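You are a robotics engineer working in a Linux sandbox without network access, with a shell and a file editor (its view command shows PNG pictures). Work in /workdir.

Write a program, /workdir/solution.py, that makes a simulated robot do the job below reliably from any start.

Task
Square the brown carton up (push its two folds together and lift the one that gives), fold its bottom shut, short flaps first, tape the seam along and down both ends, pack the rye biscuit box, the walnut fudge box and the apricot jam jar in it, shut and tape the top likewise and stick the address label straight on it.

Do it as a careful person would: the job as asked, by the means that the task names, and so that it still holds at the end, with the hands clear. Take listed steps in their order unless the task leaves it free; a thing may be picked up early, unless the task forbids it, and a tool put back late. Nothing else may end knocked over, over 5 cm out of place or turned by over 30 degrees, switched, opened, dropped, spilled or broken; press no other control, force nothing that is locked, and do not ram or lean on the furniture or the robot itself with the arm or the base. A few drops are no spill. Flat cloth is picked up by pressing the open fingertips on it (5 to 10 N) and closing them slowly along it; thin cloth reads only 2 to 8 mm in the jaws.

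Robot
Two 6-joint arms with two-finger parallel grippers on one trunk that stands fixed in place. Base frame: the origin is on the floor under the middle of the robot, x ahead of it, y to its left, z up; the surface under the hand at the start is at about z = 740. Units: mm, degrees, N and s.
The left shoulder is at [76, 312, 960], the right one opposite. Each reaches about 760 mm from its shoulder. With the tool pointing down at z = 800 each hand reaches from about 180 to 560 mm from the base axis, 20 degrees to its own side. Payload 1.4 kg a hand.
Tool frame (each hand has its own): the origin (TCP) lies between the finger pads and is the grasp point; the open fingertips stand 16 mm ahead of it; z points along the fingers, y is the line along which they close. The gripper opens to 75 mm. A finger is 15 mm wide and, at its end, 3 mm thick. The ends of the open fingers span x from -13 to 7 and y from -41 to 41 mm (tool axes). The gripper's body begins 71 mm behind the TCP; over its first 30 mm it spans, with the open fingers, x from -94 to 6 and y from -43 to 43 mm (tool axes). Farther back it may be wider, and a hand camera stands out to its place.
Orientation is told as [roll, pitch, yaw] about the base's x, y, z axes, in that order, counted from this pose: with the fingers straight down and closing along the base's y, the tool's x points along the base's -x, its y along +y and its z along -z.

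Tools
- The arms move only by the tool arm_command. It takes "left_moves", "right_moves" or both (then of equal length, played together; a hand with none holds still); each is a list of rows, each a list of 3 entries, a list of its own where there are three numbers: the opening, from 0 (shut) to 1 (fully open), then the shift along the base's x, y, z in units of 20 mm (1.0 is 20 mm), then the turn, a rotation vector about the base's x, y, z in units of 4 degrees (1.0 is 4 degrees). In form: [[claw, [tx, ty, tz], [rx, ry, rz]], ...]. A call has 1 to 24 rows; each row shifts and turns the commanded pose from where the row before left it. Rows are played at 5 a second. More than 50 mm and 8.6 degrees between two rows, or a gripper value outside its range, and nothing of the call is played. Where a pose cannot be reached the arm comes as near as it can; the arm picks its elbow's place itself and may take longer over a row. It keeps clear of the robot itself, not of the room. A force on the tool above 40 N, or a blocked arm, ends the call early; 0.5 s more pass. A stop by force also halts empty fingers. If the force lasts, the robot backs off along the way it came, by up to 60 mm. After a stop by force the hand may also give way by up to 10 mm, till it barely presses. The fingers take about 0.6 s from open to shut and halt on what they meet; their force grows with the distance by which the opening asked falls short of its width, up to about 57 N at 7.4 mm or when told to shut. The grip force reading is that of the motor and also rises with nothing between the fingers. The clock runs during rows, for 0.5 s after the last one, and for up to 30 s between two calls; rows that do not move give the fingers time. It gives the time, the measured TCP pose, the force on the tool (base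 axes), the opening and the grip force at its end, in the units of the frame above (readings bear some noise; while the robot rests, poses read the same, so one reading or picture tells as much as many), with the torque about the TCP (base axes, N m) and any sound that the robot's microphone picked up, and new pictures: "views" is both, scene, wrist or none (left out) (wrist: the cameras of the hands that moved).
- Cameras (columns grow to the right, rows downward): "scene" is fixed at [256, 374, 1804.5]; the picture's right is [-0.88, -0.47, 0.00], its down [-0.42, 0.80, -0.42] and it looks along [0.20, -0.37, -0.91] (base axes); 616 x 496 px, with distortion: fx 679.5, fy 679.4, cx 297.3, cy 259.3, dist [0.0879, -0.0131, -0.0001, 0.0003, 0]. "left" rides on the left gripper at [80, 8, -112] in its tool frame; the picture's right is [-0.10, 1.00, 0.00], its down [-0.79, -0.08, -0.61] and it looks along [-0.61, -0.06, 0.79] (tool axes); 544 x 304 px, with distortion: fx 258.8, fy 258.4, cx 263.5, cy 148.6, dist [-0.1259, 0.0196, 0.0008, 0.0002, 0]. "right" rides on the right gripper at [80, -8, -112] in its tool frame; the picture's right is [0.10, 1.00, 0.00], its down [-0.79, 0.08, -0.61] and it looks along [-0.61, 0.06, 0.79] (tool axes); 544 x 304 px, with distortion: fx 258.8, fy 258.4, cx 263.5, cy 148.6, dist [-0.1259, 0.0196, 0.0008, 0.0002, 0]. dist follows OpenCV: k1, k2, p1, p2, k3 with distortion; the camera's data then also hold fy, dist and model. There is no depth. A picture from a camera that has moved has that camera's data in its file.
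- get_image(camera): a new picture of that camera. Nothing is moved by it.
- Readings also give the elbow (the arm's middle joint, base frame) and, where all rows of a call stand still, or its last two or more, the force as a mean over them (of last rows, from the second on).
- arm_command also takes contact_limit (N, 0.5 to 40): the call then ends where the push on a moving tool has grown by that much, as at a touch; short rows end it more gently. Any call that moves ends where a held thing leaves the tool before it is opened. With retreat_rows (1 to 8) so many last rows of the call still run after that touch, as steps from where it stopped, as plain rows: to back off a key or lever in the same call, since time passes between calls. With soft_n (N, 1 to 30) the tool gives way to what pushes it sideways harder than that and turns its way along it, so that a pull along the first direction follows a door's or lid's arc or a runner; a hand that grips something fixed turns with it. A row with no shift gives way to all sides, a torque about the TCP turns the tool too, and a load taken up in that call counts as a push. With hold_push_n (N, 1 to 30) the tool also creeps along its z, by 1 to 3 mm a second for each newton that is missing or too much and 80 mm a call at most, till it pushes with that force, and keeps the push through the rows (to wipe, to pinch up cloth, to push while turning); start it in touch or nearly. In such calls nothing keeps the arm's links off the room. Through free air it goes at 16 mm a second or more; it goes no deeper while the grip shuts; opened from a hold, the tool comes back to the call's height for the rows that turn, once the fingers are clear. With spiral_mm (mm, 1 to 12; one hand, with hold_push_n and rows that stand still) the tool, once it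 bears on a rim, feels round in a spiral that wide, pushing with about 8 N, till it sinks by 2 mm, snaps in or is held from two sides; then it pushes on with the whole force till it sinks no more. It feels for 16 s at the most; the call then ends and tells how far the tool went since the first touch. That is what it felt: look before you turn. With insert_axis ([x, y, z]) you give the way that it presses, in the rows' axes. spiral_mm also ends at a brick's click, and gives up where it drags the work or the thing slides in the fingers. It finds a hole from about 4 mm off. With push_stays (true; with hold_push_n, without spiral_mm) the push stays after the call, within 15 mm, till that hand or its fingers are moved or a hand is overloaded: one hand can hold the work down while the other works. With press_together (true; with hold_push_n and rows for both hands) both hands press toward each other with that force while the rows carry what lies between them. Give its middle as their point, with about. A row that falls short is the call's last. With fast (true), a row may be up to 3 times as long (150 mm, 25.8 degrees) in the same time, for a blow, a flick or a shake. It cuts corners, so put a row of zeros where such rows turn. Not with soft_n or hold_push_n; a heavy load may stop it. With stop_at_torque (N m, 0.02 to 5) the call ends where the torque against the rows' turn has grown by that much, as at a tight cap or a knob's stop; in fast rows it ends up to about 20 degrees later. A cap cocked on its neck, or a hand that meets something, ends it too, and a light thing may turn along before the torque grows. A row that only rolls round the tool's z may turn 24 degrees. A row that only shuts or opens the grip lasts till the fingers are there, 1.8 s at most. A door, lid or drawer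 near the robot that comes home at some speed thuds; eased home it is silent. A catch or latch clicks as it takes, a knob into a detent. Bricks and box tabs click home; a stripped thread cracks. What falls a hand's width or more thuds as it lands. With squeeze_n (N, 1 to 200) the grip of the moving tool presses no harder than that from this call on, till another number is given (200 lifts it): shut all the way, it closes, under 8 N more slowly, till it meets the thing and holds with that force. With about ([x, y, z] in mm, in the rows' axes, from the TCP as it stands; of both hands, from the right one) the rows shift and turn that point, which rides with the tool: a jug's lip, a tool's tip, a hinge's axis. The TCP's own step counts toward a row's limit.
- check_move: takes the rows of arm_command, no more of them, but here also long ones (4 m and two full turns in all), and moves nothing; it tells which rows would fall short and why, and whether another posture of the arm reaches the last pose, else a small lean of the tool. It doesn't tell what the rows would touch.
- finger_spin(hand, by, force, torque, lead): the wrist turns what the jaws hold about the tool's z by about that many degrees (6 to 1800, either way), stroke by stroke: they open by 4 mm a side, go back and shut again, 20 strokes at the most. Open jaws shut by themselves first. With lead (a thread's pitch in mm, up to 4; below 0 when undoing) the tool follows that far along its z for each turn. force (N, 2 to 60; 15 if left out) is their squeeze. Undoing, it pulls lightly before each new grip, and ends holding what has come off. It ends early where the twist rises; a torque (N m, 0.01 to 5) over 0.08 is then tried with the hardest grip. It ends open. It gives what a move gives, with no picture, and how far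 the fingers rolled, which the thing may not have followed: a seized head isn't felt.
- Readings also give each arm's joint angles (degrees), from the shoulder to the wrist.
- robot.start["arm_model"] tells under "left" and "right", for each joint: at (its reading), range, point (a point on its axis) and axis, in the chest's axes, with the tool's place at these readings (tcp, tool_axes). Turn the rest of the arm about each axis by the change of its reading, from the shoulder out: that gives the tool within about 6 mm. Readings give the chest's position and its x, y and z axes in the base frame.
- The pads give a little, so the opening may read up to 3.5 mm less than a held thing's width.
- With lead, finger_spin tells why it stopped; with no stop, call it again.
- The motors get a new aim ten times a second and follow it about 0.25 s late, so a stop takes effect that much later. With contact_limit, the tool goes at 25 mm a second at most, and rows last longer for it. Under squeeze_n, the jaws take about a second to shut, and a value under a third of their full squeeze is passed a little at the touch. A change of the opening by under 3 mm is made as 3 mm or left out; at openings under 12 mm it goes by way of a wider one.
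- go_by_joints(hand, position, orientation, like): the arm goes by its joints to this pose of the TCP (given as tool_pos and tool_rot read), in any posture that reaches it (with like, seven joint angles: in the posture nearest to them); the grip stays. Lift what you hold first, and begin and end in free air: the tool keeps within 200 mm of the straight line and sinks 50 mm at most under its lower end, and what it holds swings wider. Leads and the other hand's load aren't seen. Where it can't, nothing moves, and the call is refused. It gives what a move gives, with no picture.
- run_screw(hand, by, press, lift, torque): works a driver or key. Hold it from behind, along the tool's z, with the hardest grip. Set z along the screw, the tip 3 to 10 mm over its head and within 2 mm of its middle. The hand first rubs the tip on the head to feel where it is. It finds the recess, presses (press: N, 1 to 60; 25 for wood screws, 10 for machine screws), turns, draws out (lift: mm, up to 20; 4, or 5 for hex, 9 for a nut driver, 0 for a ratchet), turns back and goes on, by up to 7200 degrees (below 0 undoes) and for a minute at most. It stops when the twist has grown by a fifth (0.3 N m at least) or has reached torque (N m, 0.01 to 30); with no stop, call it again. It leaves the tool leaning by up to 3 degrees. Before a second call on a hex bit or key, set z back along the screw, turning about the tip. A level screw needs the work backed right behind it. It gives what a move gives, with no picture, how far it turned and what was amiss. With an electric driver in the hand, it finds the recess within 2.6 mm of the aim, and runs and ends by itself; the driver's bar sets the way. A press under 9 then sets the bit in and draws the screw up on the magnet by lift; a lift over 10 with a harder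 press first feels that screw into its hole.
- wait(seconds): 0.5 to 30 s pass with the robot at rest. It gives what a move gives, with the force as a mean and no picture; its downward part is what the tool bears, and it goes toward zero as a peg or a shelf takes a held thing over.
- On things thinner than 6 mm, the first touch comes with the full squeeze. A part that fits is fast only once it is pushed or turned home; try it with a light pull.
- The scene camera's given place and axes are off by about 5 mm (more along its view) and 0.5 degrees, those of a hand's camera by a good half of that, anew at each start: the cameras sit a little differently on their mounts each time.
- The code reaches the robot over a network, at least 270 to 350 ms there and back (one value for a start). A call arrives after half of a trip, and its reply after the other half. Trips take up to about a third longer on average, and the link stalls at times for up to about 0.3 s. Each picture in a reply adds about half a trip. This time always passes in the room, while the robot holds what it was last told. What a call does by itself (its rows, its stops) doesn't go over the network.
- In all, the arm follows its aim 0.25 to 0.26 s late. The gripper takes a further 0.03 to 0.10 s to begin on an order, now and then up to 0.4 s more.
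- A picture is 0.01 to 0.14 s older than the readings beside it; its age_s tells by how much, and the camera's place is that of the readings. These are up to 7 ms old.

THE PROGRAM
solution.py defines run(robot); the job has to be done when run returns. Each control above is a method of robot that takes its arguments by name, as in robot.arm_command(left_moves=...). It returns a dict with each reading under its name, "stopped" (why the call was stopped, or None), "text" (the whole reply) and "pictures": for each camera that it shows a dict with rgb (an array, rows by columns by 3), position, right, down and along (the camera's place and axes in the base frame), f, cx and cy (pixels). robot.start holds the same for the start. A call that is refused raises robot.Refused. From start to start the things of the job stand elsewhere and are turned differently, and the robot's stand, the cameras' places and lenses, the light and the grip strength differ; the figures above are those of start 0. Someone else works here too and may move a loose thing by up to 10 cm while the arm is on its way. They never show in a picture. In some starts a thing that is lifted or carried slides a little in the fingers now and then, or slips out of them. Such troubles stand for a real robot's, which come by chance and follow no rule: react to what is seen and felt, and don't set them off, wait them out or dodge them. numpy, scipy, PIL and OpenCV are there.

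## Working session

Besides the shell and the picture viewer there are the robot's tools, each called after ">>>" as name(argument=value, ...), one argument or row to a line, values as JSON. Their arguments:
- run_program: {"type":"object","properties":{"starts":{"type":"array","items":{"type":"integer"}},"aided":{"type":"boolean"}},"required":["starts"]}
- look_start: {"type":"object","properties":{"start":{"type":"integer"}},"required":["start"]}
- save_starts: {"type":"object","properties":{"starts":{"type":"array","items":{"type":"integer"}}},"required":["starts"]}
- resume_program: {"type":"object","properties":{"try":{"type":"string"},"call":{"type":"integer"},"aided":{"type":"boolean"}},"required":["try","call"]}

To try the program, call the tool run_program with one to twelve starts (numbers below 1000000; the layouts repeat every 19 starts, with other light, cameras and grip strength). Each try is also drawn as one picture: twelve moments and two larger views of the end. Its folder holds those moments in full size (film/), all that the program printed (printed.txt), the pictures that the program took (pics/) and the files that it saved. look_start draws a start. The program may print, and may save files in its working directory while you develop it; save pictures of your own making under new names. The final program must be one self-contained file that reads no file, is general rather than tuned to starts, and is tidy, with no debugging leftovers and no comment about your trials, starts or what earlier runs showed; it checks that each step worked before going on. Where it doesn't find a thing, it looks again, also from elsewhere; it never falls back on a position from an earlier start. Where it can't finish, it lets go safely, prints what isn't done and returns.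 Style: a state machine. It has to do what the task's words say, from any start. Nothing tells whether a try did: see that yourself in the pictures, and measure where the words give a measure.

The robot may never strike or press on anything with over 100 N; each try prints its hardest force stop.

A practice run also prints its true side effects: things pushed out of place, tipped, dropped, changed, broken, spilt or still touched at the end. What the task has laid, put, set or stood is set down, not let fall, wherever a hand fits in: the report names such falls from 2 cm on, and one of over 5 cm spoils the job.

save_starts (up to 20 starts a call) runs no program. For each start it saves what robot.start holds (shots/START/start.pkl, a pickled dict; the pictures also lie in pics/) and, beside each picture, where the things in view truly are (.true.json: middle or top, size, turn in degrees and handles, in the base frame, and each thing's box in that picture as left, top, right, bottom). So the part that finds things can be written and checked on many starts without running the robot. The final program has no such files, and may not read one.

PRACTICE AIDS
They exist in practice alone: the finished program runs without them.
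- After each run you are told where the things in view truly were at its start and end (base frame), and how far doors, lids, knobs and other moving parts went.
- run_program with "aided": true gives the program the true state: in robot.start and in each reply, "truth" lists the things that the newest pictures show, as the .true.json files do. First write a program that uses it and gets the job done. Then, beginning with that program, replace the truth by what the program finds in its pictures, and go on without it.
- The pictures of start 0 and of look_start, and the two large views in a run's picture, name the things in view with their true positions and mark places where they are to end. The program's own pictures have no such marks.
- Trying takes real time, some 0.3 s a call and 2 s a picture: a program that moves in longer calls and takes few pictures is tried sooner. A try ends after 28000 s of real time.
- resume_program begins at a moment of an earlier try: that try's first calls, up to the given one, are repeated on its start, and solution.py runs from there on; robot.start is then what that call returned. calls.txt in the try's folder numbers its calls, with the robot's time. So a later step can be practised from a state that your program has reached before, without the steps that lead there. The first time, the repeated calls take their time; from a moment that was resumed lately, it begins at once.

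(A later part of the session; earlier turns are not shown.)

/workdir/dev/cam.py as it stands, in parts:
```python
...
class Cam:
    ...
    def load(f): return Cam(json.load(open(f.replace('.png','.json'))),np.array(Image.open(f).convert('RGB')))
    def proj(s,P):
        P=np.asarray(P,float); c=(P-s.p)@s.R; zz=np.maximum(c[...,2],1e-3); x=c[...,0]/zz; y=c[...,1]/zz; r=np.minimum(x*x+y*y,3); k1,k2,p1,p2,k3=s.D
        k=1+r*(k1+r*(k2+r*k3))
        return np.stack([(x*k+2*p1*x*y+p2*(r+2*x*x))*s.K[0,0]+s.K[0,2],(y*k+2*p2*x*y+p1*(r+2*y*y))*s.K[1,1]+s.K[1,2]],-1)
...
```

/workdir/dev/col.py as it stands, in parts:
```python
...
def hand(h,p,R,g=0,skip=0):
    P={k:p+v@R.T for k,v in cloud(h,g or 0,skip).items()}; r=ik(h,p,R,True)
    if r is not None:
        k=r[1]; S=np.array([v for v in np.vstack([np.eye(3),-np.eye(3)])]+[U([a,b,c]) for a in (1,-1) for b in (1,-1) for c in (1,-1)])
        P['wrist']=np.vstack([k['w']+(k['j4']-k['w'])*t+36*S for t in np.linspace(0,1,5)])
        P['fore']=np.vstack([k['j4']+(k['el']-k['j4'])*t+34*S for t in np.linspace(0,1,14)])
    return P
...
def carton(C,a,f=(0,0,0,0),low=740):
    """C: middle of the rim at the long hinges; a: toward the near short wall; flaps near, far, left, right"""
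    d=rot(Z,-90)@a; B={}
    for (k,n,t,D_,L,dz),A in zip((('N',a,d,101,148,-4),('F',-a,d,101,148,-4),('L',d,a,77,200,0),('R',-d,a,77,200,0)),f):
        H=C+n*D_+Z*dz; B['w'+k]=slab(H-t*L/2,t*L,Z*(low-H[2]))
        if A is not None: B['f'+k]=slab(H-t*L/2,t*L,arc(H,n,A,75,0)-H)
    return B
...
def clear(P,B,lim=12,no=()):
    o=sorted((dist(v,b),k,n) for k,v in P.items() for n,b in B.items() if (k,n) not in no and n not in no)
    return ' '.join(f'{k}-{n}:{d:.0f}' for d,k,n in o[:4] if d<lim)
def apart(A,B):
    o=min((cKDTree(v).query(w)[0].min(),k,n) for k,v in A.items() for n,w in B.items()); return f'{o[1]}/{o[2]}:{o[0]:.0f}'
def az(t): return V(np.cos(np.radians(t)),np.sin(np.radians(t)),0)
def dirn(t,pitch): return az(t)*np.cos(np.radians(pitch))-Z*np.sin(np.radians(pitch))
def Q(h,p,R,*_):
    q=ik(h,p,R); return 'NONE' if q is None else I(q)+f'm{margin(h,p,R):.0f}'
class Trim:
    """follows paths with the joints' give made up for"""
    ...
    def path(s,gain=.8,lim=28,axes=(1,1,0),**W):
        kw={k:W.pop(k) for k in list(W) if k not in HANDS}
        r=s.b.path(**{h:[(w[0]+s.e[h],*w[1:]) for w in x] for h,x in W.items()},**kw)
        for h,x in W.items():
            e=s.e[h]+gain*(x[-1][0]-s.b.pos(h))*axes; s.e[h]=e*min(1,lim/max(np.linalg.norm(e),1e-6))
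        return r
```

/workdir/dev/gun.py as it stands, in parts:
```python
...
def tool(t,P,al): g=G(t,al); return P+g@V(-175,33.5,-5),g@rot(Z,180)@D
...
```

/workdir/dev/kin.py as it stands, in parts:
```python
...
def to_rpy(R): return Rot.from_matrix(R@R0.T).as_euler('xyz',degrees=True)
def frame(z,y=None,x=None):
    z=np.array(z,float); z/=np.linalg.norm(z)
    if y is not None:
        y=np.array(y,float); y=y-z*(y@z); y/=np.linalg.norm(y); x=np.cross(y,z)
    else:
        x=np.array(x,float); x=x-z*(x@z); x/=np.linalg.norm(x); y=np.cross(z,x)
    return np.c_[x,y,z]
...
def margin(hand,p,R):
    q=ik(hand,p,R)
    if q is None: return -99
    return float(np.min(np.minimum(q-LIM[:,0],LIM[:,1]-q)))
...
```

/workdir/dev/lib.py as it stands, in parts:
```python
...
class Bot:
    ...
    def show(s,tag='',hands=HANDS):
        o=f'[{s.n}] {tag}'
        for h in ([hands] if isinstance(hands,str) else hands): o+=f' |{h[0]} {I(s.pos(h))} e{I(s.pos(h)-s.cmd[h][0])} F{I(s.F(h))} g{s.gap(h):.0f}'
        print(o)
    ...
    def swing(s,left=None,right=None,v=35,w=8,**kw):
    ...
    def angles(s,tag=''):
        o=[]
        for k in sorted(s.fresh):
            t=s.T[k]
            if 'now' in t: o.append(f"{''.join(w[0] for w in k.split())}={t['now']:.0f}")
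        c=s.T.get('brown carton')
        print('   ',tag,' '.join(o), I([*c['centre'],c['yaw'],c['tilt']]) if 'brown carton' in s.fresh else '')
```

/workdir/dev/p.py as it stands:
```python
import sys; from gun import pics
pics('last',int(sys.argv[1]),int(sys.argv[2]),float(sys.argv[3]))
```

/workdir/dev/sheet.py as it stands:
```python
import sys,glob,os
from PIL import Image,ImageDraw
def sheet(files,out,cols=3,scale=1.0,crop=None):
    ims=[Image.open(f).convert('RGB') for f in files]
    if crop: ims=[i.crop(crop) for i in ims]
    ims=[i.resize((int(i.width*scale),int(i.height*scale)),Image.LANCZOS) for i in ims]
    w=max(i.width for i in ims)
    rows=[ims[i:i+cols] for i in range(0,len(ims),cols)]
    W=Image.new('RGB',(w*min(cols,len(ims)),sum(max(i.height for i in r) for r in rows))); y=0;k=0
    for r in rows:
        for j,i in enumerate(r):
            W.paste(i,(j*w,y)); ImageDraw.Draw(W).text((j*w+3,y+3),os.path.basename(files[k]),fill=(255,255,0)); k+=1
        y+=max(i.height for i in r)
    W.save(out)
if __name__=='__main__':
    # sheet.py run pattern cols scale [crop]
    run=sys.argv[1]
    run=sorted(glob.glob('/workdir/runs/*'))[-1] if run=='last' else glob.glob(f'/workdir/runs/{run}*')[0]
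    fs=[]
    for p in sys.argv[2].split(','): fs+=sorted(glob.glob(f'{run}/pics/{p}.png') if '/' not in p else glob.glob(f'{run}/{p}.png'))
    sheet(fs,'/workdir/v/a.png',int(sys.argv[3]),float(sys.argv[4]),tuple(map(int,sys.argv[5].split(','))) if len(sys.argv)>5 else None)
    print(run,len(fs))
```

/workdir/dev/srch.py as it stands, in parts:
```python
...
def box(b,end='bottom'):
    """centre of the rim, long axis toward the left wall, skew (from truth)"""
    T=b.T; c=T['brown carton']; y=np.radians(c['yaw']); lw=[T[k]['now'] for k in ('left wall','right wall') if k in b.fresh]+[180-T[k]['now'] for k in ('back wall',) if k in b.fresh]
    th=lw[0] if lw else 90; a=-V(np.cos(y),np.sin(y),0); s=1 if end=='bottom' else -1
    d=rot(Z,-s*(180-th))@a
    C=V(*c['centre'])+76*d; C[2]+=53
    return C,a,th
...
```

```bash
cd /workdir; python3 - <<'E'
import json,sys; sys.path.insert(0,'dev')
from col import *
a=az(148)
for r in ('048','050'):
    print(r)
    for l in open(f'runs/{r}_start7/log.jsonl'):
        j=json.loads(l)
        if j['h']=='left' and j['moved'] and j['n']<22: print(j['n'],'Ta %.2f'%(V(*j['T'])@a),np.round(j['T'],2).tolist(),I(j['F']),'rot err',np.round(rv(rpy(*j['r'])@rpy(*j['cr']).T),1))
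E
python3 dev/sheet.py 051 '19[0-9]_scene' 3 1.6 130,120,430,380; ls runs/051_start7/pics | grep png | tr '\n' ' '
```

```text
048
2 Ta 0.08 [-0.06, 0.06, 0.0] (1,0,1) rot err [0.3 0.4 0.2]
4 Ta 0.01 [0.01, 0.04, 0.06] (-2,1,0) rot err [0.2 0.3 0.6]
6 Ta 0.06 [-0.04, 0.04, 0.01] (-1,0,0) rot err [-0.1  0.4  0.2]
10 Ta 0.26 [-0.08, 0.37, 0.07] (1,1,3) rot err [-1.6 -0.1  0.5]
12 Ta 0.28 [-0.25, 0.12, 0.01] (0,0,3) rot err [-1.7 -0.2  1.2]
14 Ta 0.23 [-0.28, -0.02, -0.05] (-1,4,1) rot err [-2.1 -0.2  1.4]
18 Ta 0.25 [-0.26, 0.06, -0.08] (0,2,4) rot err [-3.3 -0.6  0.9]
20 Ta 0.21 [-0.24, 0.02, 0.08] (0,0,4) rot err [-3.4 -1.   0.9]
050
1 Ta 0.08 [-0.26, -0.26, 0.14] (0,-1,0) rot err [ 1.2 -1.4 -1.5]
2 Ta 0.01 [-0.02, -0.02, 0.04] (0,0,0) rot err [ 2.4 -0.2 -1.6]
3 Ta -0.00 [-0.01, -0.02, -0.05] (1,-1,-2) rot err [ 2.9 -0.1 -2.4]
4 Ta 0.02 [-0.07, -0.07, 0.01] (-1,2,-1) rot err [ 2.1 -1.4 -2.7]
6 Ta 0.02 [0.0, 0.03, 0.04] (-1,3,0) rot err [ 2.2 -0.9 -2.6]
7 Ta 0.06 [-0.05, 0.03, 0.01] (0,1,0) rot err [ 2.1 -0.6 -2.9]
9 Ta -0.43 [0.64, 0.21, -0.06] (0,0,6) rot err [ 0.4 -4.7 -2.4]
11 Ta -0.24 [0.53, 0.4, -0.05] (-1,2,9) rot err [-2.3 -5.8 -1.9]
15 Ta -0.03 [-0.01, -0.08, 0.03] (-1,0,2) rot err [-1.4 -4.8 -1.2]
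17 Ta 0.02 [-0.04, -0.03, 0.04] (2,-1,-2) rot err [ 0.2 -2.9 -1.4]
21 Ta 0.06 [-0.07, 0.0, -0.05] (-1,2,-2) rot err [-0.2 -0.2 -3.3]
/workdir/runs/051_start7 4
175_scene.png 177_scene.png 181_scene.png 183_scene.png 185_scene.png 187_scene.png 189_scene.png 191_scene.png 193_scene.png 195_scene.png 197_scene.png 201_scene.png 204_left.png 206_scene.png 208_scene.png 
```

```bash
cd /workdir; cat > dev/t.py <<'E'
from col import *
def P(C,T,sg,A,pit,s=90,r=50):
    a=az(T); d=rot(Z,-90)@a*sg; M=rot(np.cross(Z,-d),A); return C+77*d+a*s+M@Z*r,M@frame(dirn(T+180,pit),y=d*sg)
for z in (848,922):
  for T in (140,150,160,170):
    for c in ((420,20),(440,0),(450,40)):
        C=V(*c,z); o=[]
        for sg,A in ((1,72),(-1,72)):
            o.append([round(min(margin('left',*P(C,T,sg,x,pit)) for x in (0,A/2,A))) for pit in (20,28,36,45)])
        print(z,T,c,o)
C=V(440,0,922);T=145
for pit in (20,28,36,45):
  for r in (40,54):
    print(pit,r,'first',clear(hand('left',*P(C,T,1,72,pit,92,r),.05),carton(C,az(T),(90,90,None,0)),12),'second',[clear(hand('left',*P(C,T,-1,72,pit,92,r),.05),carton(C,az(T),(90,90,x,None)),8,('fN','wN')) for x in (38,70,85)])
E
cd dev; python3 t.py
```

```text
848 140 (420, 20) [[-19, -7, 7, 26], [-16, -2, 14, 23]]
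848 140 (440, 0) [[-12, -1, 12, 29], [-10, 2, 16, 25]]
848 140 (450, 40) [[-18, -8, 4, 20], [-9, 5, 22, 19]]
848 150 (420, 20) [[-10, 6, 23, 17], [-23, -12, 1, 16]]
848 150 (440, 0) [[-4, 10, 25, 18], [-15, -6, 5, 19]]
848 150 (450, 40) [[-11, 2, 18, 22], [-17, -6, 7, 24]]
848 160 (420, 20) [[4, 17, 13, 11], [-25, -16, -7, 5]]
848 160 (440, 0) [[8, 19, 14, 11], [-16, -9, -1, 10]]
848 160 (450, 40) [[0, 17, 17, 13], [-21, -12, -2, 11]]
848 170 (420, 20) [[12, 8, 9, 13], [-21, -16, -9, -1]]
848 170 (440, 0) [[14, 9, 8, 13], [-13, -9, -3, 5]]
848 170 (450, 40) [[16, 12, 9, 11], [-19, -13, -6, 4]]
922 140 (420, 20) [[9, 17, 23, 28], [11, 19, 26, 23]]
922 140 (440, 0) [[12, 21, 29, 29], [13, 24, 32, 25]]
922 140 (450, 40) [[9, 17, 23, 30], [15, 25, 26, 19]]
922 150 (420, 20) [[15, 24, 23, 17], [7, 14, 19, 26]]
922 150 (440, 0) [[17, 30, 25, 18], [10, 18, 25, 32]]
922 150 (450, 40) [[13, 23, 30, 22], [10, 19, 24, 31]]
922 160 (420, 20) [[23, 17, 13, 11], [6, 11, 15, 20]]
922 160 (440, 0) [[26, 19, 14, 11], [9, 16, 21, 27]]
922 160 (450, 40) [[21, 24, 17, 13], [7, 15, 19, 25]]
922 170 (420, 20) [[12, 8, 9, 2], [8, 12, 14, 18]]
922 170 (440, 0) [[14, 9, 8, 1], [11, 16, 20, 24]]
922 170 (450, 40) [[18, 12, 9, 11], [8, 14, 17, 21]]
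20 40 first finger-fN:3 finger-wN:4 second ['finger-fL:1', 'finger-fL:-1', 'finger-fL:2']
20 54 first finger-fN:7 finger-wN:9 finger-fR:9 second ['finger-fL:-0', 'finger-fL:-2', 'finger-fL:4']
28 40 first finger-fN:3 finger-fR:4 finger-wN:5 body-fR:11 second ['finger-fL:-2', 'finger-fL:-1', 'finger-fL:1']
28 54 first finger-fR:-0 finger-fN:8 finger-wN:9 body-fR:11 second ['finger-fL:-1', 'finger-fL:-1', 'finger-fL:4']
36 40 first body-fR:-1 finger-fR:-1 body-wR:2 finger-fN:4 second ['finger-fL:-2 body-wL:2 body-fL:2', 'finger-fL:-2 body-wL:2 body-fL:3', 'finger-fL:1 body-wL:2 body-fL:3']
36 54 first finger-fR:-1 body-fR:0 finger-fN:8 body-wR:10 second ['finger-fL:-1', 'finger-fL:-0', 'finger-fL:3']
45 40 first body-fR:-2 body-fN:-2 finger-fR:-1 body-wN:1 second ['body-fL:-1 finger-fL:-1 body-wL:1', 'finger-fL:-2 body-fL:-1 body-wL:1', 'body-fL:0 finger-fL:1 body-wL:1']
45 54 first body-fR:-2 finger-fR:-2 body-wR:1 body-wN:3 second ['finger-fL:-2 body-wL:1 body-fL:2', 'finger-fL:-1 body-wL:1 body-fL:3', 'body-wL:1 finger-fL:2 body-fL:3']
```

```bash
cd /workdir; cat >> dev/col.py <<'E'
def where(b):
    b.img(); b.angles(); C,a,th=box(b); return C,a,rot(Z,-90)@a,np.degrees(np.arctan2(a[1],a[0]))
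E
cat > solution.py <<'E'
import sys; sys.path.insert(0,'/workdir/dev')
from col import *
def run(robot):
    b=Bot(robot); b.verb=200; b.grip['right']=1
    C=V(411.8,-32.9,922); T=148; a=az(T); d=rot(Z,-90)@a
    def P(sg,A,back=0,g=0,pit=18,dz=0,r=54):
        M=rot(np.cross(Z,-d*sg),A); R=M@frame(dirn(T+180,pit),y=d); return C+77*d*sg+a*92+M@Z*r+Z*dz-R[:,2]*back,R,g
    b.path(left=[P(1,x,dz=-4) for x in (72,55,40)],right=[tip(C-d*110+Z*110-a*40,frame(dirn(T-90,50),y=a),0)],v=20); b.jaw('left',.3); b.go(left=P(1,40,45,.3),v=20)
    b.go(left=P(-1,-5,45,.6,20)); b.go(left=P(-1,-5,0,.6,20),v=12); b.jaw('left',0); where(b)
    for a0,a1 in ((0,27),(27,54),(54,78)):
        b.path(left=[P(-1,x,0,0,20,-6) for x in np.arange(a0,a1+1,3)],v=10); b.show(a1); where(b)
    b.path(left=[P(-1,x,0,0,20,-3) for x in (60,42)]); b.jaw('left',.3); b.go(left=P(-1,42,45,.3,20),v=15)
    C,a,d,T=where(b); C[2]=922
    RH=frame(dirn(T+180,55),y=d); Hd=lambda z,s=75:tip(C+a*s+Z*z,RH,1)
    b.go(left=Hd(85,130)); b.go(left=Hd(70)); b.img('left'); b.path(left=[Hd(20),Hd(-6)],v=8); b.show(); C,a,d,T=where(b)
    b.swing(right=(V(300,-472,880),D,.7))
    b.mv('right',V(300,-472,768),v=12); b.jaw('right',0)
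    c=V(424,-447,0); b.by('right',V(0,0,20),v=10)
    b.path(right=[(c+rot(Z,x)@(V(300,-472,788)-c),rot(Z,x)@D) for x in range(0,56,5)]); b.by('right',V(0,0,-20),v=6); b.jaw('right',.7); b.by('right',V(0,0,90)); b.img(); g=b.T['red tape gun']
    Rg=rot(Z,g['yaw']); o=V(*g['centre'])+Rg@V(141.5,-50.5,0)
    R=Rg@rot(Z,-180)@D; p=o+Rg@V(-175,33.5,-5)
    b.path(right=[(p+V(0,0,90),Rg@rot(Z,x)@D) for x in (-60,-120,-180)],w=8)
    b.mv('right',p,v=12); b.jaw('right',0); b.by('right',V(0,0,170),v=15)
    W=tool(a,C-a*150+Z*30,0); b.swing(right=W); b.img('left'); b.show(); print(where(b),b.T['red tape gun'])
E
```

```text
(no output)
```

>>> resume_program(
  try="048_start7",
  call=132,
  aided=true,
)

```text
start 7: the program ran to its end; ended at 234 s after 11 calls; force stops 0; side effects: parcel front bottom is still touched; picture: runs/052_start7/film.png
truly, at the start (base frame, mm): brown carton middle [359.0, 25.0, 742.0], turned -90.0 degrees; rye biscuit box middle [400.0, 240.0, 760.0], turned -90.0 degrees; brown carton inside top [312.0, 25.0, 818.0], turned -90.0 degrees; walnut fudge box middle [305.0, 212.0, 758.0], turned -80.0 degrees; apricot jam jar middle [495.0, 230.0, 765.0], turned -90.0 degrees; address label middle [485.0, -320.0, 815.0], turned -90.0 degrees; brown carton back wall middle [359.0, -125.0, 751.0], turned to 178.0 degrees (shut 90.0, open 0.0); brown carton back bottom flap middle [268.0, -125.0, 751.0], turned to 0.0 degrees (shut 90.0, open 0.0); brown carton back top flap middle [451.0, -125.0, 751.0], turned to 0.0 degrees (shut 90.0, open 0.0); brown carton front bottom flap middle [268.0, 25.0, 742.0], turned to 0.0 degrees (shut 90.0, open 0.0); brown carton left wall middle [359.0, 50.0, 748.0], turned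 to 2.0 degrees (shut 90.0, open 0.0); brown carton left bottom flap middle [272.0, 50.0, 748.0], turned to 0.0 degrees (shut 90.0, open 0.0); brown carton left top flap middle [447.0, 50.0, 748.0], turned to 0.0 degrees (shut 90.0, open 0.0); brown carton front top flap middle [451.0, 25.0, 742.0], turned to 0.0 degrees (shut 90.0, open 0.0); label feeder middle [515.0, -320.0, 777.0], turned -90.0 degrees; red tape gun middle [386.0, -455.0, 769.0], turned 0.0 degrees
truly, at the end (base frame, mm): brown carton middle [372.0, -82.0, 871.0], turned -38.0 degrees; rye biscuit box middle [400.0, 240.0, 760.0], turned -90.0 degrees; brown carton inside top [418.0, -20.0, 918.0], turned -38.0 degrees; walnut fudge box middle [304.0, 214.0, 758.0], turned -80.0 degrees; apricot jam jar middle [495.0, 230.0, 765.0], turned -90.0 degrees; address label middle [485.0, -320.0, 815.0], turned -90.0 degrees; brown carton left bottom flap middle [368.0, 20.0, 921.0], turned to 86.2 degrees (shut 90.0, open 0.0); brown carton front bottom flap middle [387.0, -58.0, 951.0], turned to 46.4 degrees (shut 90.0, open 0.0); brown carton left wall middle [339.0, 42.0, 869.0], turned to 90.4 degrees (shut 90.0, open 0.0); brown carton back bottom flap middle [452.0, 27.0, 957.0], turned to 30.1 degrees (shut 90.0, open 0.0); brown carton right bottom flap middle [468.0, -59.0, 924.0], turned to 87.0 degrees (shut 90.0, open 0.0); brown carton back wall middle [466.0, 40.0, 871.0], turned to 89.6 degrees (shut 90.0, open 0.0); brown carton left top flap middle [341.0, 40.0, 781.0], turned to 1.3 degrees (shut 90.0, open 0.0); brown carton front top flap middle [374.0, -83.0, 780.0], turned to 0.7 degrees (shut 90.0, open 0.0); brown carton right wall middle [499.0, -83.0, 874.0], turned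 to 90.4 degrees (shut 90.0, open 0.0); brown carton back top flap middle [465.0, 36.0, 780.0], turned to 5.5 degrees (shut 90.0, open 0.0)
truly, parts that move: brown carton back wall turns from 90 (shut) to 0 (open) degrees: 178 at the start, 89.6 to 178 on the way, 89.6 at the end; brown carton back bottom flap turns from 90 (shut) to 0 (open) degrees: 0 at the start, 0 to 74.6 on the way, 30.1 at the end; brown carton back top flap turns from 90 (shut) to 0 (open) degrees: 0 at the start, 0 to 5.5 on the way, 5.5 at the end; brown carton front bottom flap turns from 90 (shut) to 0 (open) degrees: 0 at the start, -8.7 to 46.4 on the way, 46.4 at the end; brown carton left wall turns from 90 (shut) to 0 (open) degrees: 2 at the start, 2 to 90.4 on the way, 90.4 at the end; brown carton left bottom flap turns from 90 (shut) to 0 (open) degrees: 0 at the start, 0 to 88 on the way, 86.2 at the end; brown carton left top flap turns from 90 (shut) to 0 (open) degrees: 0 at the start, 0 to 1.3 on the way, 1.3 at the end; brown carton front top flap turns from 90 (shut) to 0 (open) degrees: 0 at the start, -1 to 1.5 on the way, 0.7 at the end
     bbf=38 btf=5 bw=93 fbf=-9 ftf=-1 lbf=82 ltf=1 lw=87 rbf=88 rw=87 (367,-85,869,-38,85)
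[8] 27 |l (309,-31,970) e(3,-2,6) F(0,1,6) g3 |r (382,-157,1044) e(0,-1,0) F(1,0,0) g0
     bbf=31 btf=6 bw=91 fbf=17 ftf=1 lbf=83 ltf=1 lw=89 rbf=86 rtf=-1 (372,-81,870,-38,90)
[10] 54 |l (318,-16,961) e(2,-3,13) F(-1,2,9) g3 |r (382,-157,1044) e(0,-1,0) F(2,0,1) g0
     bbf=30 btf=6 bw=90 fbf=46 ftf=1 lbf=86 ltf=1 lw=90 rbf=87 rtf=-1 (372,-82,871,-38,90)
  LIMIT left [321.   -4.7 927.2] [-85.8 -11.3  37.6] [ 37.7  23.7 160.3 -89.8  76.1  77.7]
```

```bash
cd /workdir; cat > solution.py <<'E'
import sys; sys.path.insert(0,'/workdir/dev')
from col import *
def run(robot):
    b=Bot(robot); b.verb=200; b.grip['right']=1; S=Trim(b)
    C=V(411.8,-32.9,922); T=148; a=az(T); d=rot(Z,-90)@a
    def P(sg,A,back=0,g=0,pit=18,dz=0,r=54):
        M=rot(np.cross(Z,-d*sg),A); R=M@frame(dirn(T+180,pit),y=d); return C+77*d*sg+a*92+M@Z*r+Z*dz-R[:,2]*back,R,g
    def K(A,off=3,r=60):
        R=frame(dirn(T-90,np.interp(A,[0,30,90],[30,38,45])),y=a); return tip(arc(C-77*d+a*0,-d,A,r,off),R,0)
    def L(A,off=3,r=58,ln=20,g=0):
        R=rot(np.cross(Z,d),ln)@frame(dirn(T+180,76),y=d); return tip(arc(C+77*d+a*25,d,A,r,off),R,g)
    for A in (35,90): print(Q('left',*L(A)),Q('right',*K(A)),apart(hand('left',*L(A)),hand('right',*K(A))))
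    b.path(left=[P(1,x,dz=-4) for x in (72,55,40)],right=[tip(C-d*110+Z*110,K(0)[1],0),tip(C-d*115+Z*80,K(0)[1],0),K(0,30)],v=20); b.jaw('left',.3); b.go(left=P(1,40,45,.3),v=20)
    C,a,d,T=where(b); C[2]=922
    b.go(left=(b.cmd['left'][0]+Z*60,None,0)); b.swing(left=L(30,35)); S.path(left=[L(35,12)],right=[K(0,12)],v=10); S.path(left=[L(38)],right=[K(0)],v=8); where(b)
    S.path(left=[L(x) for x in (50,60,70)],right=[K(0)],v=8); b.show(); where(b)
    S.path(left=[L(80),L(92,-6)],right=[K(0)],v=8); b.show(); where(b)
    for A in (8,16,30,45,65,94):
        S.path(left=[L(92,-6)],right=[K(A)],v=6); b.show(A); where(b)
E
```

```text
(no output)
```

>>> resume_program(
  try="048_start7",
  call=132,
  aided=true,
)

```text
start 7: the program ran to its end; ended at 247 s after 25 calls; force stops 0; side effects: parcel back bottom is still touched; parcel front bottom is still touched; picture: runs/053_start7/film.png
truly, at the start (base frame, mm): brown carton middle [359.0, 25.0, 742.0], turned -90.0 degrees; rye biscuit box middle [400.0, 240.0, 760.0], turned -90.0 degrees; brown carton inside top [312.0, 25.0, 818.0], turned -90.0 degrees; walnut fudge box middle [305.0, 212.0, 758.0], turned -80.0 degrees; apricot jam jar middle [495.0, 230.0, 765.0], turned -90.0 degrees; address label middle [485.0, -320.0, 815.0], turned -90.0 degrees; brown carton back wall middle [359.0, -125.0, 751.0], turned to 178.0 degrees (shut 90.0, open 0.0); brown carton back bottom flap middle [268.0, -125.0, 751.0], turned to 0.0 degrees (shut 90.0, open 0.0); brown carton back top flap middle [451.0, -125.0, 751.0], turned to 0.0 degrees (shut 90.0, open 0.0); brown carton front bottom flap middle [268.0, 25.0, 742.0], turned to 0.0 degrees (shut 90.0, open 0.0);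 brown carton left wall middle [359.0, 50.0, 748.0], turned to 2.0 degrees (shut 90.0, open 0.0); brown carton left bottom flap middle [272.0, 50.0, 748.0], turned to 0.0 degrees (shut 90.0, open 0.0); brown carton left top flap middle [447.0, 50.0, 748.0], turned to 0.0 degrees (shut 90.0, open 0.0); brown carton front top flap middle [451.0, 25.0, 742.0], turned to 0.0 degrees (shut 90.0, open 0.0); label feeder middle [515.0, -320.0, 777.0], turned -90.0 degrees; red tape gun middle [386.0, -455.0, 769.0], turned 0.0 degrees
truly, at the end (base frame, mm): brown carton middle [354.0, -104.0, 868.0], turned -35.0 degrees; rye biscuit box middle [400.0, 240.0, 760.0], turned -90.0 degrees; brown carton inside top [397.0, -41.0, 916.0], turned -35.0 degrees; walnut fudge box middle [304.0, 214.0, 758.0], turned -80.0 degrees; address label middle [485.0, -320.0, 815.0], turned -90.0 degrees; brown carton back bottom flap middle [424.0, -12.0, 922.0], turned to 90.3 degrees (shut 90.0, open 0.0); brown carton front bottom flap middle [375.0, -72.0, 922.0], turned to 89.3 degrees (shut 90.0, open 0.0); brown carton left bottom flap middle [347.0, -8.0, 918.0], turned to 90.0 degrees (shut 90.0, open 0.0); brown carton right bottom flap middle [453.0, -77.0, 918.0], turned to 90.0 degrees (shut 90.0, open 0.0); brown carton back wall middle [446.0, 19.0, 869.0], turned to 92.6 degrees (shut 90.0, open 0.0); brown carton left wall middle [316.0, 16.0, 869.0], turned to 87.4 degrees (shut 90.0, open 0.0); brown carton back top flap middle [447.0, 21.0, 778.0], turned to -2.3 degrees (shut 90.0, open 0.0); brown carton front top flap middle [357.0, -99.0, 777.0], turned to 7.3 degrees (shut 90.0, open 0.0); brown carton left top flap middle [317.0, 15.0, 781.0], turned to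 1.3 degrees (shut 90.0, open 0.0); parcel leaflet middle [705.0, -70.0, 873.0], turned -90.0 degrees; label feeder middle [515.0, -320.0, 777.0], turned -90.0 degrees
truly, parts that move: brown carton back wall turns from 90 (shut) to 0 (open) degrees: 178 at the start, 92.3 to 178 on the way, 92.6 at the end; brown carton back bottom flap turns from 90 (shut) to 0 (open) degrees: 0 at the start, 0 to 90.3 on the way, 90.3 at the end; brown carton back top flap turns from 90 (shut) to 0 (open) degrees: 0 at the start, -2.3 to 5.6 on the way, -2.3 at the end; brown carton front bottom flap turns from 90 (shut) to 0 (open) degrees: 0 at the start, -6.6 to 89.3 on the way, 89.3 at the end; brown carton left wall turns from 90 (shut) to 0 (open) degrees: 2 at the start, 2 to 87.7 on the way, 87.4 at the end; brown carton left bottom flap turns from 90 (shut) to 0 (open) degrees: 0 at the start, 0 to 90 on the way, 90 at the end; brown carton left top flap turns from 90 (shut) to 0 (open) degrees: 0 at the start, 0 to 1.3 on the way, 1.3 at the end; brown carton front top flap turns from 90 (shut) to 0 (open) degrees: 0 at the start, -0.5 to 7.3 on the way, 7.3 at the end
(30,38,54,74,70,3)m14 (26,-5,121,18,66,-21)m54 body/finger:73
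(34,36,67,61,71,7)m27 (30,6,116,16,71,-20)m59 body/finger:8
     bbf=39 btf=5 bw=92 fbf=-7 ftf=-0 lbf=83 ltf=1 lw=88 rbf=88 rw=88 (360,-95,869,-35,90)
     bbf=41 btf=5 bw=93 fbf=-3 ftf=-0 lbf=83 ltf=1 lw=87 rbf=88 rw=87 (360,-94,870,-35,90)
[10]  |l (401,8,954) e(2,2,-6) F(6,1,6) g0 |r (352,-112,987) e(-2,-1,-3) F(-3,-3,-1) g0
     bbf=76 btf=6 bw=93 fbf=-1 ftf=-0 lbf=88 ltf=1 lw=87 rbf=89 rw=87 (360,-95,869,-35,90)
[12]  |l (393,-2,939) e(-2,-2,10) F(1,6,24) g0 |r (352,-112,987) e(-2,-2,-3) F(-4,-2,0) g0
     bbf=90 btf=-2 bw=93 fbf=10 ftf=7 lbf=90 ltf=1 lw=87 rbf=90 rtf=-1 (354,-103,868,-35,90)
[14] 8 |l (395,-1,939) e(-3,-4,11) F(1,7,23) g0 |r (356,-107,985) e(-3,-4,-5) F(-5,-4,-2) g0
     bbf=90 btf=-1 bw=93 fbf=14 ftf=6 lbf=90 ltf=1 lw=87 rbf=90 rtf=-1 (355,-102,869,-35,90)
[16] 16 |l (396,2,938) e(-3,-4,10) F(1,7,24) g0 |r (361,-100,983) e(-4,-6,-6) F(-5,-6,0) g0
     bbf=90 btf=1 bw=93 fbf=20 ftf=4 lbf=90 ltf=1 lw=87 rbf=90 rtf=-1 (356,-100,869,-35,90)
[18] 30 |l (397,2,939) e(-3,-4,10) F(1,7,24) g0 |r (370,-88,979) e(-5,-8,-6) F(-4,-6,2) g0
     bbf=90 btf=1 bw=93 fbf=35 ftf=4 lbf=90 ltf=1 lw=87 rbf=90 rtf=-1 (357,-100,869,-35,90)
[20] 45 |l (397,2,939) e(-3,-4,10) F(1,8,24) g0 |r (377,-77,970) e(-6,-10,-7) F(-4,-7,3) g0
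     bbf=90 btf=2 bw=93 fbf=52 ftf=3 lbf=90 ltf=1 lw=87 rbf=90 rtf=-1 (357,-99,869,-35,90)
[22] 65 |l (396,2,939) e(-3,-4,10) F(1,7,23) g0 |r (388,-60,959) e(-3,-5,-2) F(-3,-4,3) g0
     bbf=90 btf=1 bw=93 fbf=74 ftf=4 lbf=90 ltf=1 lw=87 rbf=90 (356,-100,869,-35,90)
[24] 94 |l (394,-2,939) e(-6,-8,11) F(1,6,23) g0 |r (398,-47,941) e(5,5,9) F(-2,-1,4) g0
     bbf=90 btf=-2 bw=93 fbf=89 ftf=7 lbf=90 ltf=1 lw=87 rbf=90 (354,-104,868,-35,90)
```

```bash
cd /workdir; tail -1 runs/053_start7/calls.txt; cat > solution.py <<'E'
import sys; sys.path.insert(0,'/workdir/dev')
from col import *
def run(robot):
    b=Bot(robot); b.verb=200
    C,a,d,T=where(b); C[2]=922
    RH=frame(dirn(T+180,62),y=d); Hd=lambda z,s=75:tip(C+a*s+Z*z,RH,1)
    b.go(left=(b.pos('left')+Z*10+a*10,None,0),right=(b.pos('right')-Z*7-a*25,None,0),v=8); b.go(left=Hd(16),v=10); b.go(left=Hd(-6),v=5); b.show(); where(b)
    b.by('right',Z*60-d*40); b.swing(right=(V(300,-472,880),D,.7)); C,a,d,T=where(b); C[2]=922
    b.mv('right',V(300,-472,768),v=12); b.jaw('right',0)
    c=V(424,-447,0); b.by('right',V(0,0,20),v=10)
    b.path(right=[(c+rot(Z,x)@(V(300,-472,788)-c),rot(Z,x)@D) for x in range(0,56,5)]); b.by('right',V(0,0,-20),v=6); b.jaw('right',.7); b.by('right',V(0,0,90)); b.img(); g=b.T['red tape gun']
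    Rg=rot(Z,g['yaw']); o=V(*g['centre'])+Rg@V(141.5,-50.5,0)
    R=Rg@rot(Z,-180)@D; p=o+Rg@V(-175,33.5,-5)
    b.path(right=[(p+V(0,0,90),Rg@rot(Z,x)@D) for x in (-60,-120,-180)],w=8)
    b.mv('right',p,v=12); b.jaw('right',0); b.by('right',V(0,0,170),v=15)
    W=tool(a,C-a*150+Z*30,0); b.swing(right=W); b.img('left'); b.show(); print(where(b),b.T['red tape gun'],b.last['right_tool_rot'],to_rpy(W[1]))
E
```

```text
157 247.0 s get_image
```

>>> resume_program(
  try="053_start7",
  call=157,
  aided=true,
)

```text
start 7: the program ran to its end; ended at 252 s after 4 calls; force stops 1, the hardest at 42 N; side effects: parcel front bottom is still touched; picture: runs/054_start7/film.png
truly, at the start (base frame, mm): brown carton middle [359.0, 25.0, 742.0], turned -90.0 degrees; rye biscuit box middle [400.0, 240.0, 760.0], turned -90.0 degrees; brown carton inside top [312.0, 25.0, 818.0], turned -90.0 degrees; walnut fudge box middle [305.0, 212.0, 758.0], turned -80.0 degrees; apricot jam jar middle [495.0, 230.0, 765.0], turned -90.0 degrees; address label middle [485.0, -320.0, 815.0], turned -90.0 degrees; brown carton back wall middle [359.0, -125.0, 751.0], turned to 178.0 degrees (shut 90.0, open 0.0); brown carton back bottom flap middle [268.0, -125.0, 751.0], turned to 0.0 degrees (shut 90.0, open 0.0); brown carton back top flap middle [451.0, -125.0, 751.0], turned to 0.0 degrees (shut 90.0, open 0.0); brown carton front bottom flap middle [268.0, 25.0, 742.0], turned to 0.0 degrees (shut 90.0, open 0.0); brown carton left wall middle [359.0, 50.0, 748.0], turned to 2.0 degrees (shut 90.0, open 0.0); brown carton left bottom flap middle [272.0, 50.0, 748.0], turned to 0.0 degrees (shut 90.0, open 0.0); brown carton left top flap middle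 [447.0, 50.0, 748.0], turned to 0.0 degrees (shut 90.0, open 0.0); brown carton front top flap middle [451.0, 25.0, 742.0], turned to 0.0 degrees (shut 90.0, open 0.0); label feeder middle [515.0, -320.0, 777.0], turned -90.0 degrees; red tape gun middle [386.0, -455.0, 769.0], turned 0.0 degrees
truly, at the end (base frame, mm): brown carton middle [364.0, -62.0, 869.0], turned -43.0 degrees; rye biscuit box middle [400.0, 240.0, 760.0], turned -90.0 degrees; walnut fudge box middle [304.0, 214.0, 758.0], turned -80.0 degrees; apricot jam jar middle [495.0, 230.0, 765.0], turned -90.0 degrees; address label middle [485.0, -320.0, 815.0], turned -90.0 degrees; brown carton front bottom flap middle [390.0, -34.0, 922.0], turned to 89.9 degrees (shut 90.0, open 0.0); brown carton back bottom flap middle [451.0, 25.0, 945.0], turned to 52.0 degrees (shut 90.0, open 0.0); brown carton left bottom flap middle [370.0, 35.0, 918.0], turned to 89.7 degrees (shut 90.0, open 0.0); brown carton right bottom flap middle [465.0, -50.0, 918.0], turned to 89.7 degrees (shut 90.0, open 0.0); brown carton back wall middle [472.0, 47.0, 869.0], turned to 92.0 degrees (shut 90.0, open 0.0); brown carton left wall middle [343.0, 62.0, 869.0], turned to 88.0 degrees (shut 90.0, open 0.0); brown carton right wall middle [492.0, -77.0, 869.0], turned to 88.0 degrees (shut 90.0, open 0.0); brown carton front top flap middle [365.0, -61.0, 778.0], turned to 2.1 degrees (shut 90.0, open 0.0); brown carton back top flap middle [469.0, 44.0, 778.0], turned to 6.1 degrees (shut 90.0, open 0.0); brown carton left top flap middle [343.0, 62.0, 781.0], turned to 0.3 degrees (shut 90.0, open 0.0); parcel leaflet middle [705.0, -70.0, 873.0], turned -90.0 degrees
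truly, parts that move: brown carton back wall turns from 90 (shut) to 0 (open) degrees: 178 at the start, 92 to 178 on the way, 92 at the end; brown carton back bottom flap turns from 90 (shut) to 0 (open) degrees: 0 at the start, 0 to 90.3 on the way, 52 at the end; brown carton back top flap turns from 90 (shut) to 0 (open) degrees: 0 at the start, -2.3 to 6.1 on the way, 6.1 at the end; brown carton front bottom flap turns from 90 (shut) to 0 (open) degrees: 0 at the start, -6.6 to 89.9 on the way, 89.9 at the end; brown carton left wall turns from 90 (shut) to 0 (open) degrees: 2 at the start, 2 to 88 on the way, 88 at the end; brown carton left bottom flap turns from 90 (shut) to 0 (open) degrees: 0 at the start, 0 to 90 on the way, 89.7 at the end; brown carton left top flap turns from 90 (shut) to 0 (open) degrees: 0 at the start, 0 to 1.3 on the way, 0.3 at the end; brown carton front top flap turns from 90 (shut) to 0 (open) degrees: 0 at the start, -0.5 to 7.3 on the way, 2.1 at the end
     bbf=90 btf=-2 bw=93 fbf=89 ftf=7 lbf=90 ltf=1 lw=87 rbf=90 (354,-104,868,-35,90)
  [3] note ['stopped in row 6 (right hand): the force on the tool passed its limit at 42 N (the readings are from after the stop) (hand on the other arm); the commanded pose is now the measured one']
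[3] STOP stopped in row 6 (right hand): the force on the tool passed its limit at 42 N (the readings are from after the stop) (hand on the other arm); the comm |l (415,34,959) e(0,0,0) F(3,6,-1) g75 |r (393,-52,942) e(-26,10,8) F(-9,-5,6) g0
```

```bash
cd /workdir; python3 dev/p.py 2 2 1.1; tail -1 runs/054_start7/calls.txt | cut -c1-60
```

```text
161 252.0 s get_image
```

View /workdir/v/a.png

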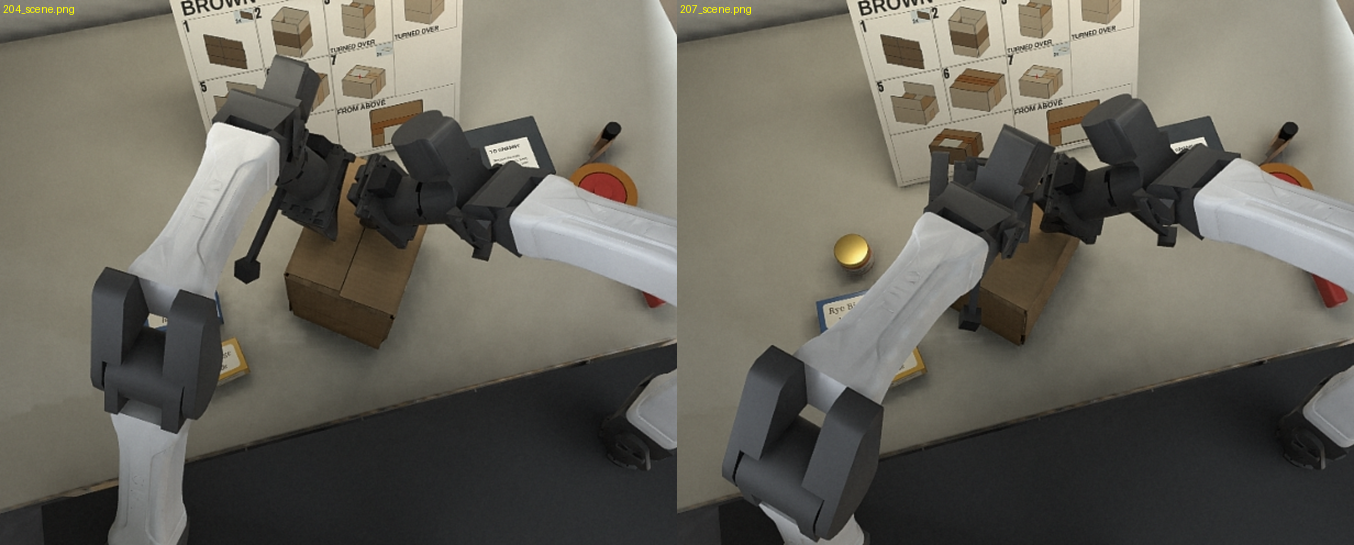

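```bash
cd /workdir; python3 - <<'E'
s=open('solution.py').read()
s=s.replace("b.go(left=(b.pos('left')+Z*10+a*10,None,0),right=(b.pos('right')-Z*7-a*25,None,0),v=8); b.go(left=Hd(16),v=10)","b.go(left=(b.pos('left')+Z*10+a*10,None,0),right=(b.pos('right')-Z*5-a*12-d*8,None,0),v=8); b.go(left=(Hd(14,80)[0]+d*22,RH,0),v=10); b.go(left=Hd(14,80),v=6)")
open('solution.py','w').write(s)
E
```

```text
(no output)
```

>>> resume_program(
  try="053_start7",
  call=157,
  aided=true,
)

```text
start 7: the program ran to its end; ended at 255 s after 6 calls; force stops 1, the hardest at 40 N; side effects: parcel back bottom is still touched; parcel front bottom is still touched; picture: runs/055_start7/film.png
truly, at the start (base frame, mm): brown carton middle [359.0, 25.0, 742.0], turned -90.0 degrees; rye biscuit box middle [400.0, 240.0, 760.0], turned -90.0 degrees; brown carton inside top [312.0, 25.0, 818.0], turned -90.0 degrees; walnut fudge box middle [305.0, 212.0, 758.0], turned -80.0 degrees; apricot jam jar middle [495.0, 230.0, 765.0], turned -90.0 degrees; address label middle [485.0, -320.0, 815.0], turned -90.0 degrees; brown carton back wall middle [359.0, -125.0, 751.0], turned to 178.0 degrees (shut 90.0, open 0.0); brown carton back bottom flap middle [268.0, -125.0, 751.0], turned to 0.0 degrees (shut 90.0, open 0.0); brown carton back top flap middle [451.0, -125.0, 751.0], turned to 0.0 degrees (shut 90.0, open 0.0); brown carton front bottom flap middle [268.0, 25.0, 742.0], turned to 0.0 degrees (shut 90.0, open 0.0); brown carton left wall middle [359.0, 50.0, 748.0], turned to 2.0 degrees (shut 90.0, open 0.0); brown carton left bottom flap middle [272.0, 50.0, 748.0], turned to 0.0 degrees (shut 90.0, open 0.0); brown carton left top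 flap middle [447.0, 50.0, 748.0], turned to 0.0 degrees (shut 90.0, open 0.0); brown carton front top flap middle [451.0, 25.0, 742.0], turned to 0.0 degrees (shut 90.0, open 0.0); label feeder middle [515.0, -320.0, 777.0], turned -90.0 degrees; red tape gun middle [386.0, -455.0, 769.0], turned 0.0 degrees
truly, at the end (base frame, mm): brown carton middle [348.0, -114.0, 867.0], turned -35.0 degrees; rye biscuit box middle [400.0, 240.0, 760.0], turned -90.0 degrees; brown carton inside top [392.0, -52.0, 915.0], turned -35.0 degrees; walnut fudge box middle [304.0, 214.0, 758.0], turned -80.0 degrees; apricot jam jar middle [495.0, 230.0, 765.0], turned -90.0 degrees; address label middle [485.0, -320.0, 815.0], turned -90.0 degrees; brown carton front bottom flap middle [369.0, -83.0, 920.0], turned to 90.2 degrees (shut 90.0, open 0.0); brown carton back bottom flap middle [419.0, -24.0, 923.0], turned to 88.3 degrees (shut 90.0, open 0.0); brown carton left bottom flap middle [341.0, -18.0, 917.0], turned to 89.9 degrees (shut 90.0, open 0.0); brown carton back wall middle [442.0, 8.0, 869.0], turned to 92.6 degrees (shut 90.0, open 0.0); brown carton left wall middle [312.0, 6.0, 868.0], turned to 87.4 degrees (shut 90.0, open 0.0); brown carton back top flap middle [443.0, 9.0, 778.0], turned to -0.3 degrees (shut 90.0, open 0.0); brown carton left top flap middle [313.0, 7.0, 780.0], turned to 0.7 degrees (shut 90.0, open 0.0); parcel leaflet middle [705.0, -70.0, 873.0], turned -90.0 degrees; label feeder middle [515.0, -320.0, 777.0], turned -90.0 degrees; red tape gun middle [386.0, -455.0, 769.0], turned 0.0 degrees
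truly, parts that move: brown carton back wall turns from 90 (shut) to 0 (open) degrees: 178 at the start, 92.5 to 178 on the way, 92.6 at the end; brown carton back bottom flap turns from 90 (shut) to 0 (open) degrees: 0 at the start, 0 to 90.3 on the way, 88.3 at the end; brown carton back top flap turns from 90 (shut) to 0 (open) degrees: 0 at the start, -10.7 to 0 on the way, -0.3 at the end; brown carton front bottom flap turns from 90 (shut) to 0 (open) degrees: 0 at the start, 0 to 90.3 on the way, 90.2 at the end; brown carton left wall turns from 90 (shut) to 0 (open) degrees: 2 at the start, 2 to 87.5 on the way, 87.4 at the end; brown carton left bottom flap turns from 90 (shut) to 0 (open) degrees: 0 at the start, 0 to 90 on the way, 89.9 at the end; brown carton left top flap turns from 90 (shut) to 0 (open) degrees: 0 at the start, 0 to 1.3 on the way, 0.7 at the end; brown carton front top flap turns from 90 (shut) to 0 (open) degrees: 0 at the start, 0 to 0 on the way, 0 at the end
     bbf=90 btf=-2 bw=93 fbf=89 lbf=90 ltf=1 lw=87 (354,-104,868,-35,90)
  [5] note ['stopped in row 5 (left hand): the force on the tool passed its limit at 40 N (the readings are from after the stop) (hand on the other arm); the commanded pose is now the measured one']
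[5] STOP stopped in row 5 (left hand): the force on the tool passed its limit at 40 N (the readings are from after the stop) (hand on the other arm); the comma |l (398,37,953) e(0,0,0) F(0,3,11) g71 |r (386,-57,941) e(-17,4,5) F(-2,-3,4) g0
```

```bash
cd /workdir; python3 dev/p.py 2 2 1.1; tail -1 runs/055_start7/calls.txt | cut -c1-60
```

```text
163 255.0 s get_image
```

View /workdir/v/a.png

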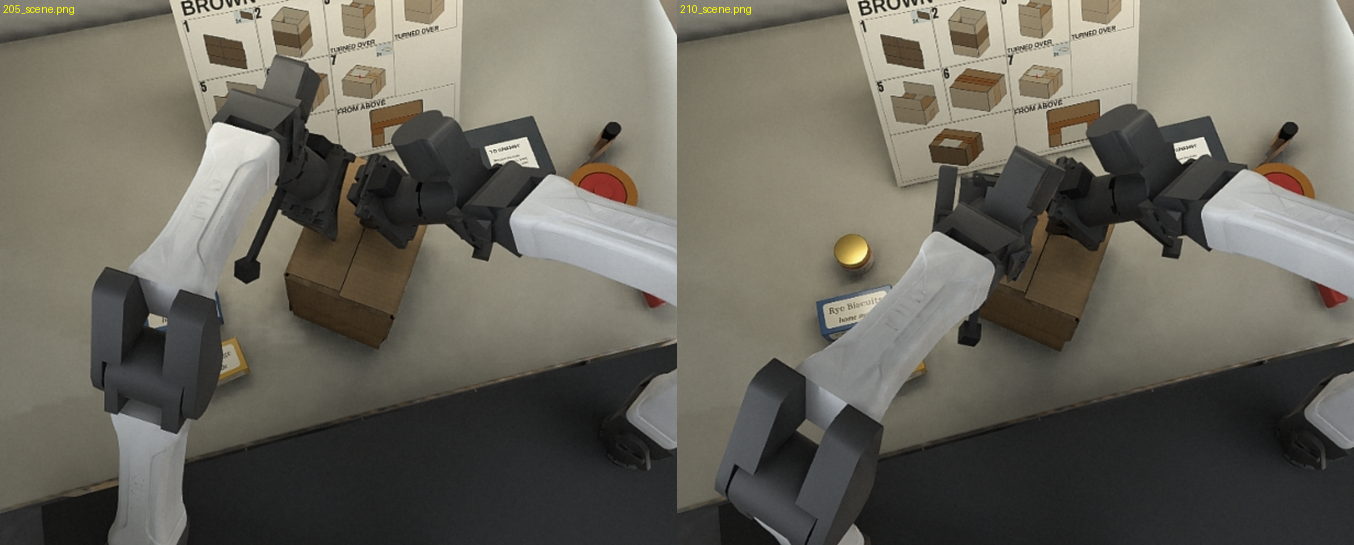

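```bash
cd /workdir; cat > dev/t.py <<'E'
from col import *
from cam import *
import pickle
out=[]
for n,h in ((17,'left'),(14,'right'),(9,'right'),(15,'left'),(7,'left'),(5,'left')):
    s=pickle.load(open(f'/workdir/shots/{n}/start.pkl','rb')); c=Cam(s['pictures']['scene']); p=V(*s[h+'_tool_pos']); R=rpy(*s[h+'_tool_rot'])
    P=hand(h,p,R,1); u=c.proj(p-R[:,2]*60); k=3; x0,y0=int(u[0]-85),int(u[1]-85)
    im=cv2.warpAffine((255*(c.rgb/255.)**.55).astype('uint8'),np.float32([[k,0,-k*x0],[0,k,-k*y0]]),(510,510),flags=cv2.INTER_CUBIC)
    for nm,col in (('finger',(255,0,0)),('body',(0,255,0)),('cam',(0,255,255)),('neck',(0,0,255))):
        parts=[P[nm]] if nm!='finger' else [P[nm][(P[nm]-p)@R[:,1]*sg>0] for sg in (1,-1)]
        for q in parts: cv2.polylines(im,[cv2.convexHull(((c.proj(q)-[x0,y0])*k).astype(np.int32))],True,col,1)
    out.append(im)
Image.fromarray(np.vstack([np.hstack(out[:3]),np.hstack(out[3:])])).save('/workdir/v/a.png')
E
cd dev; python3 t.py
```

```text
(no output)
```

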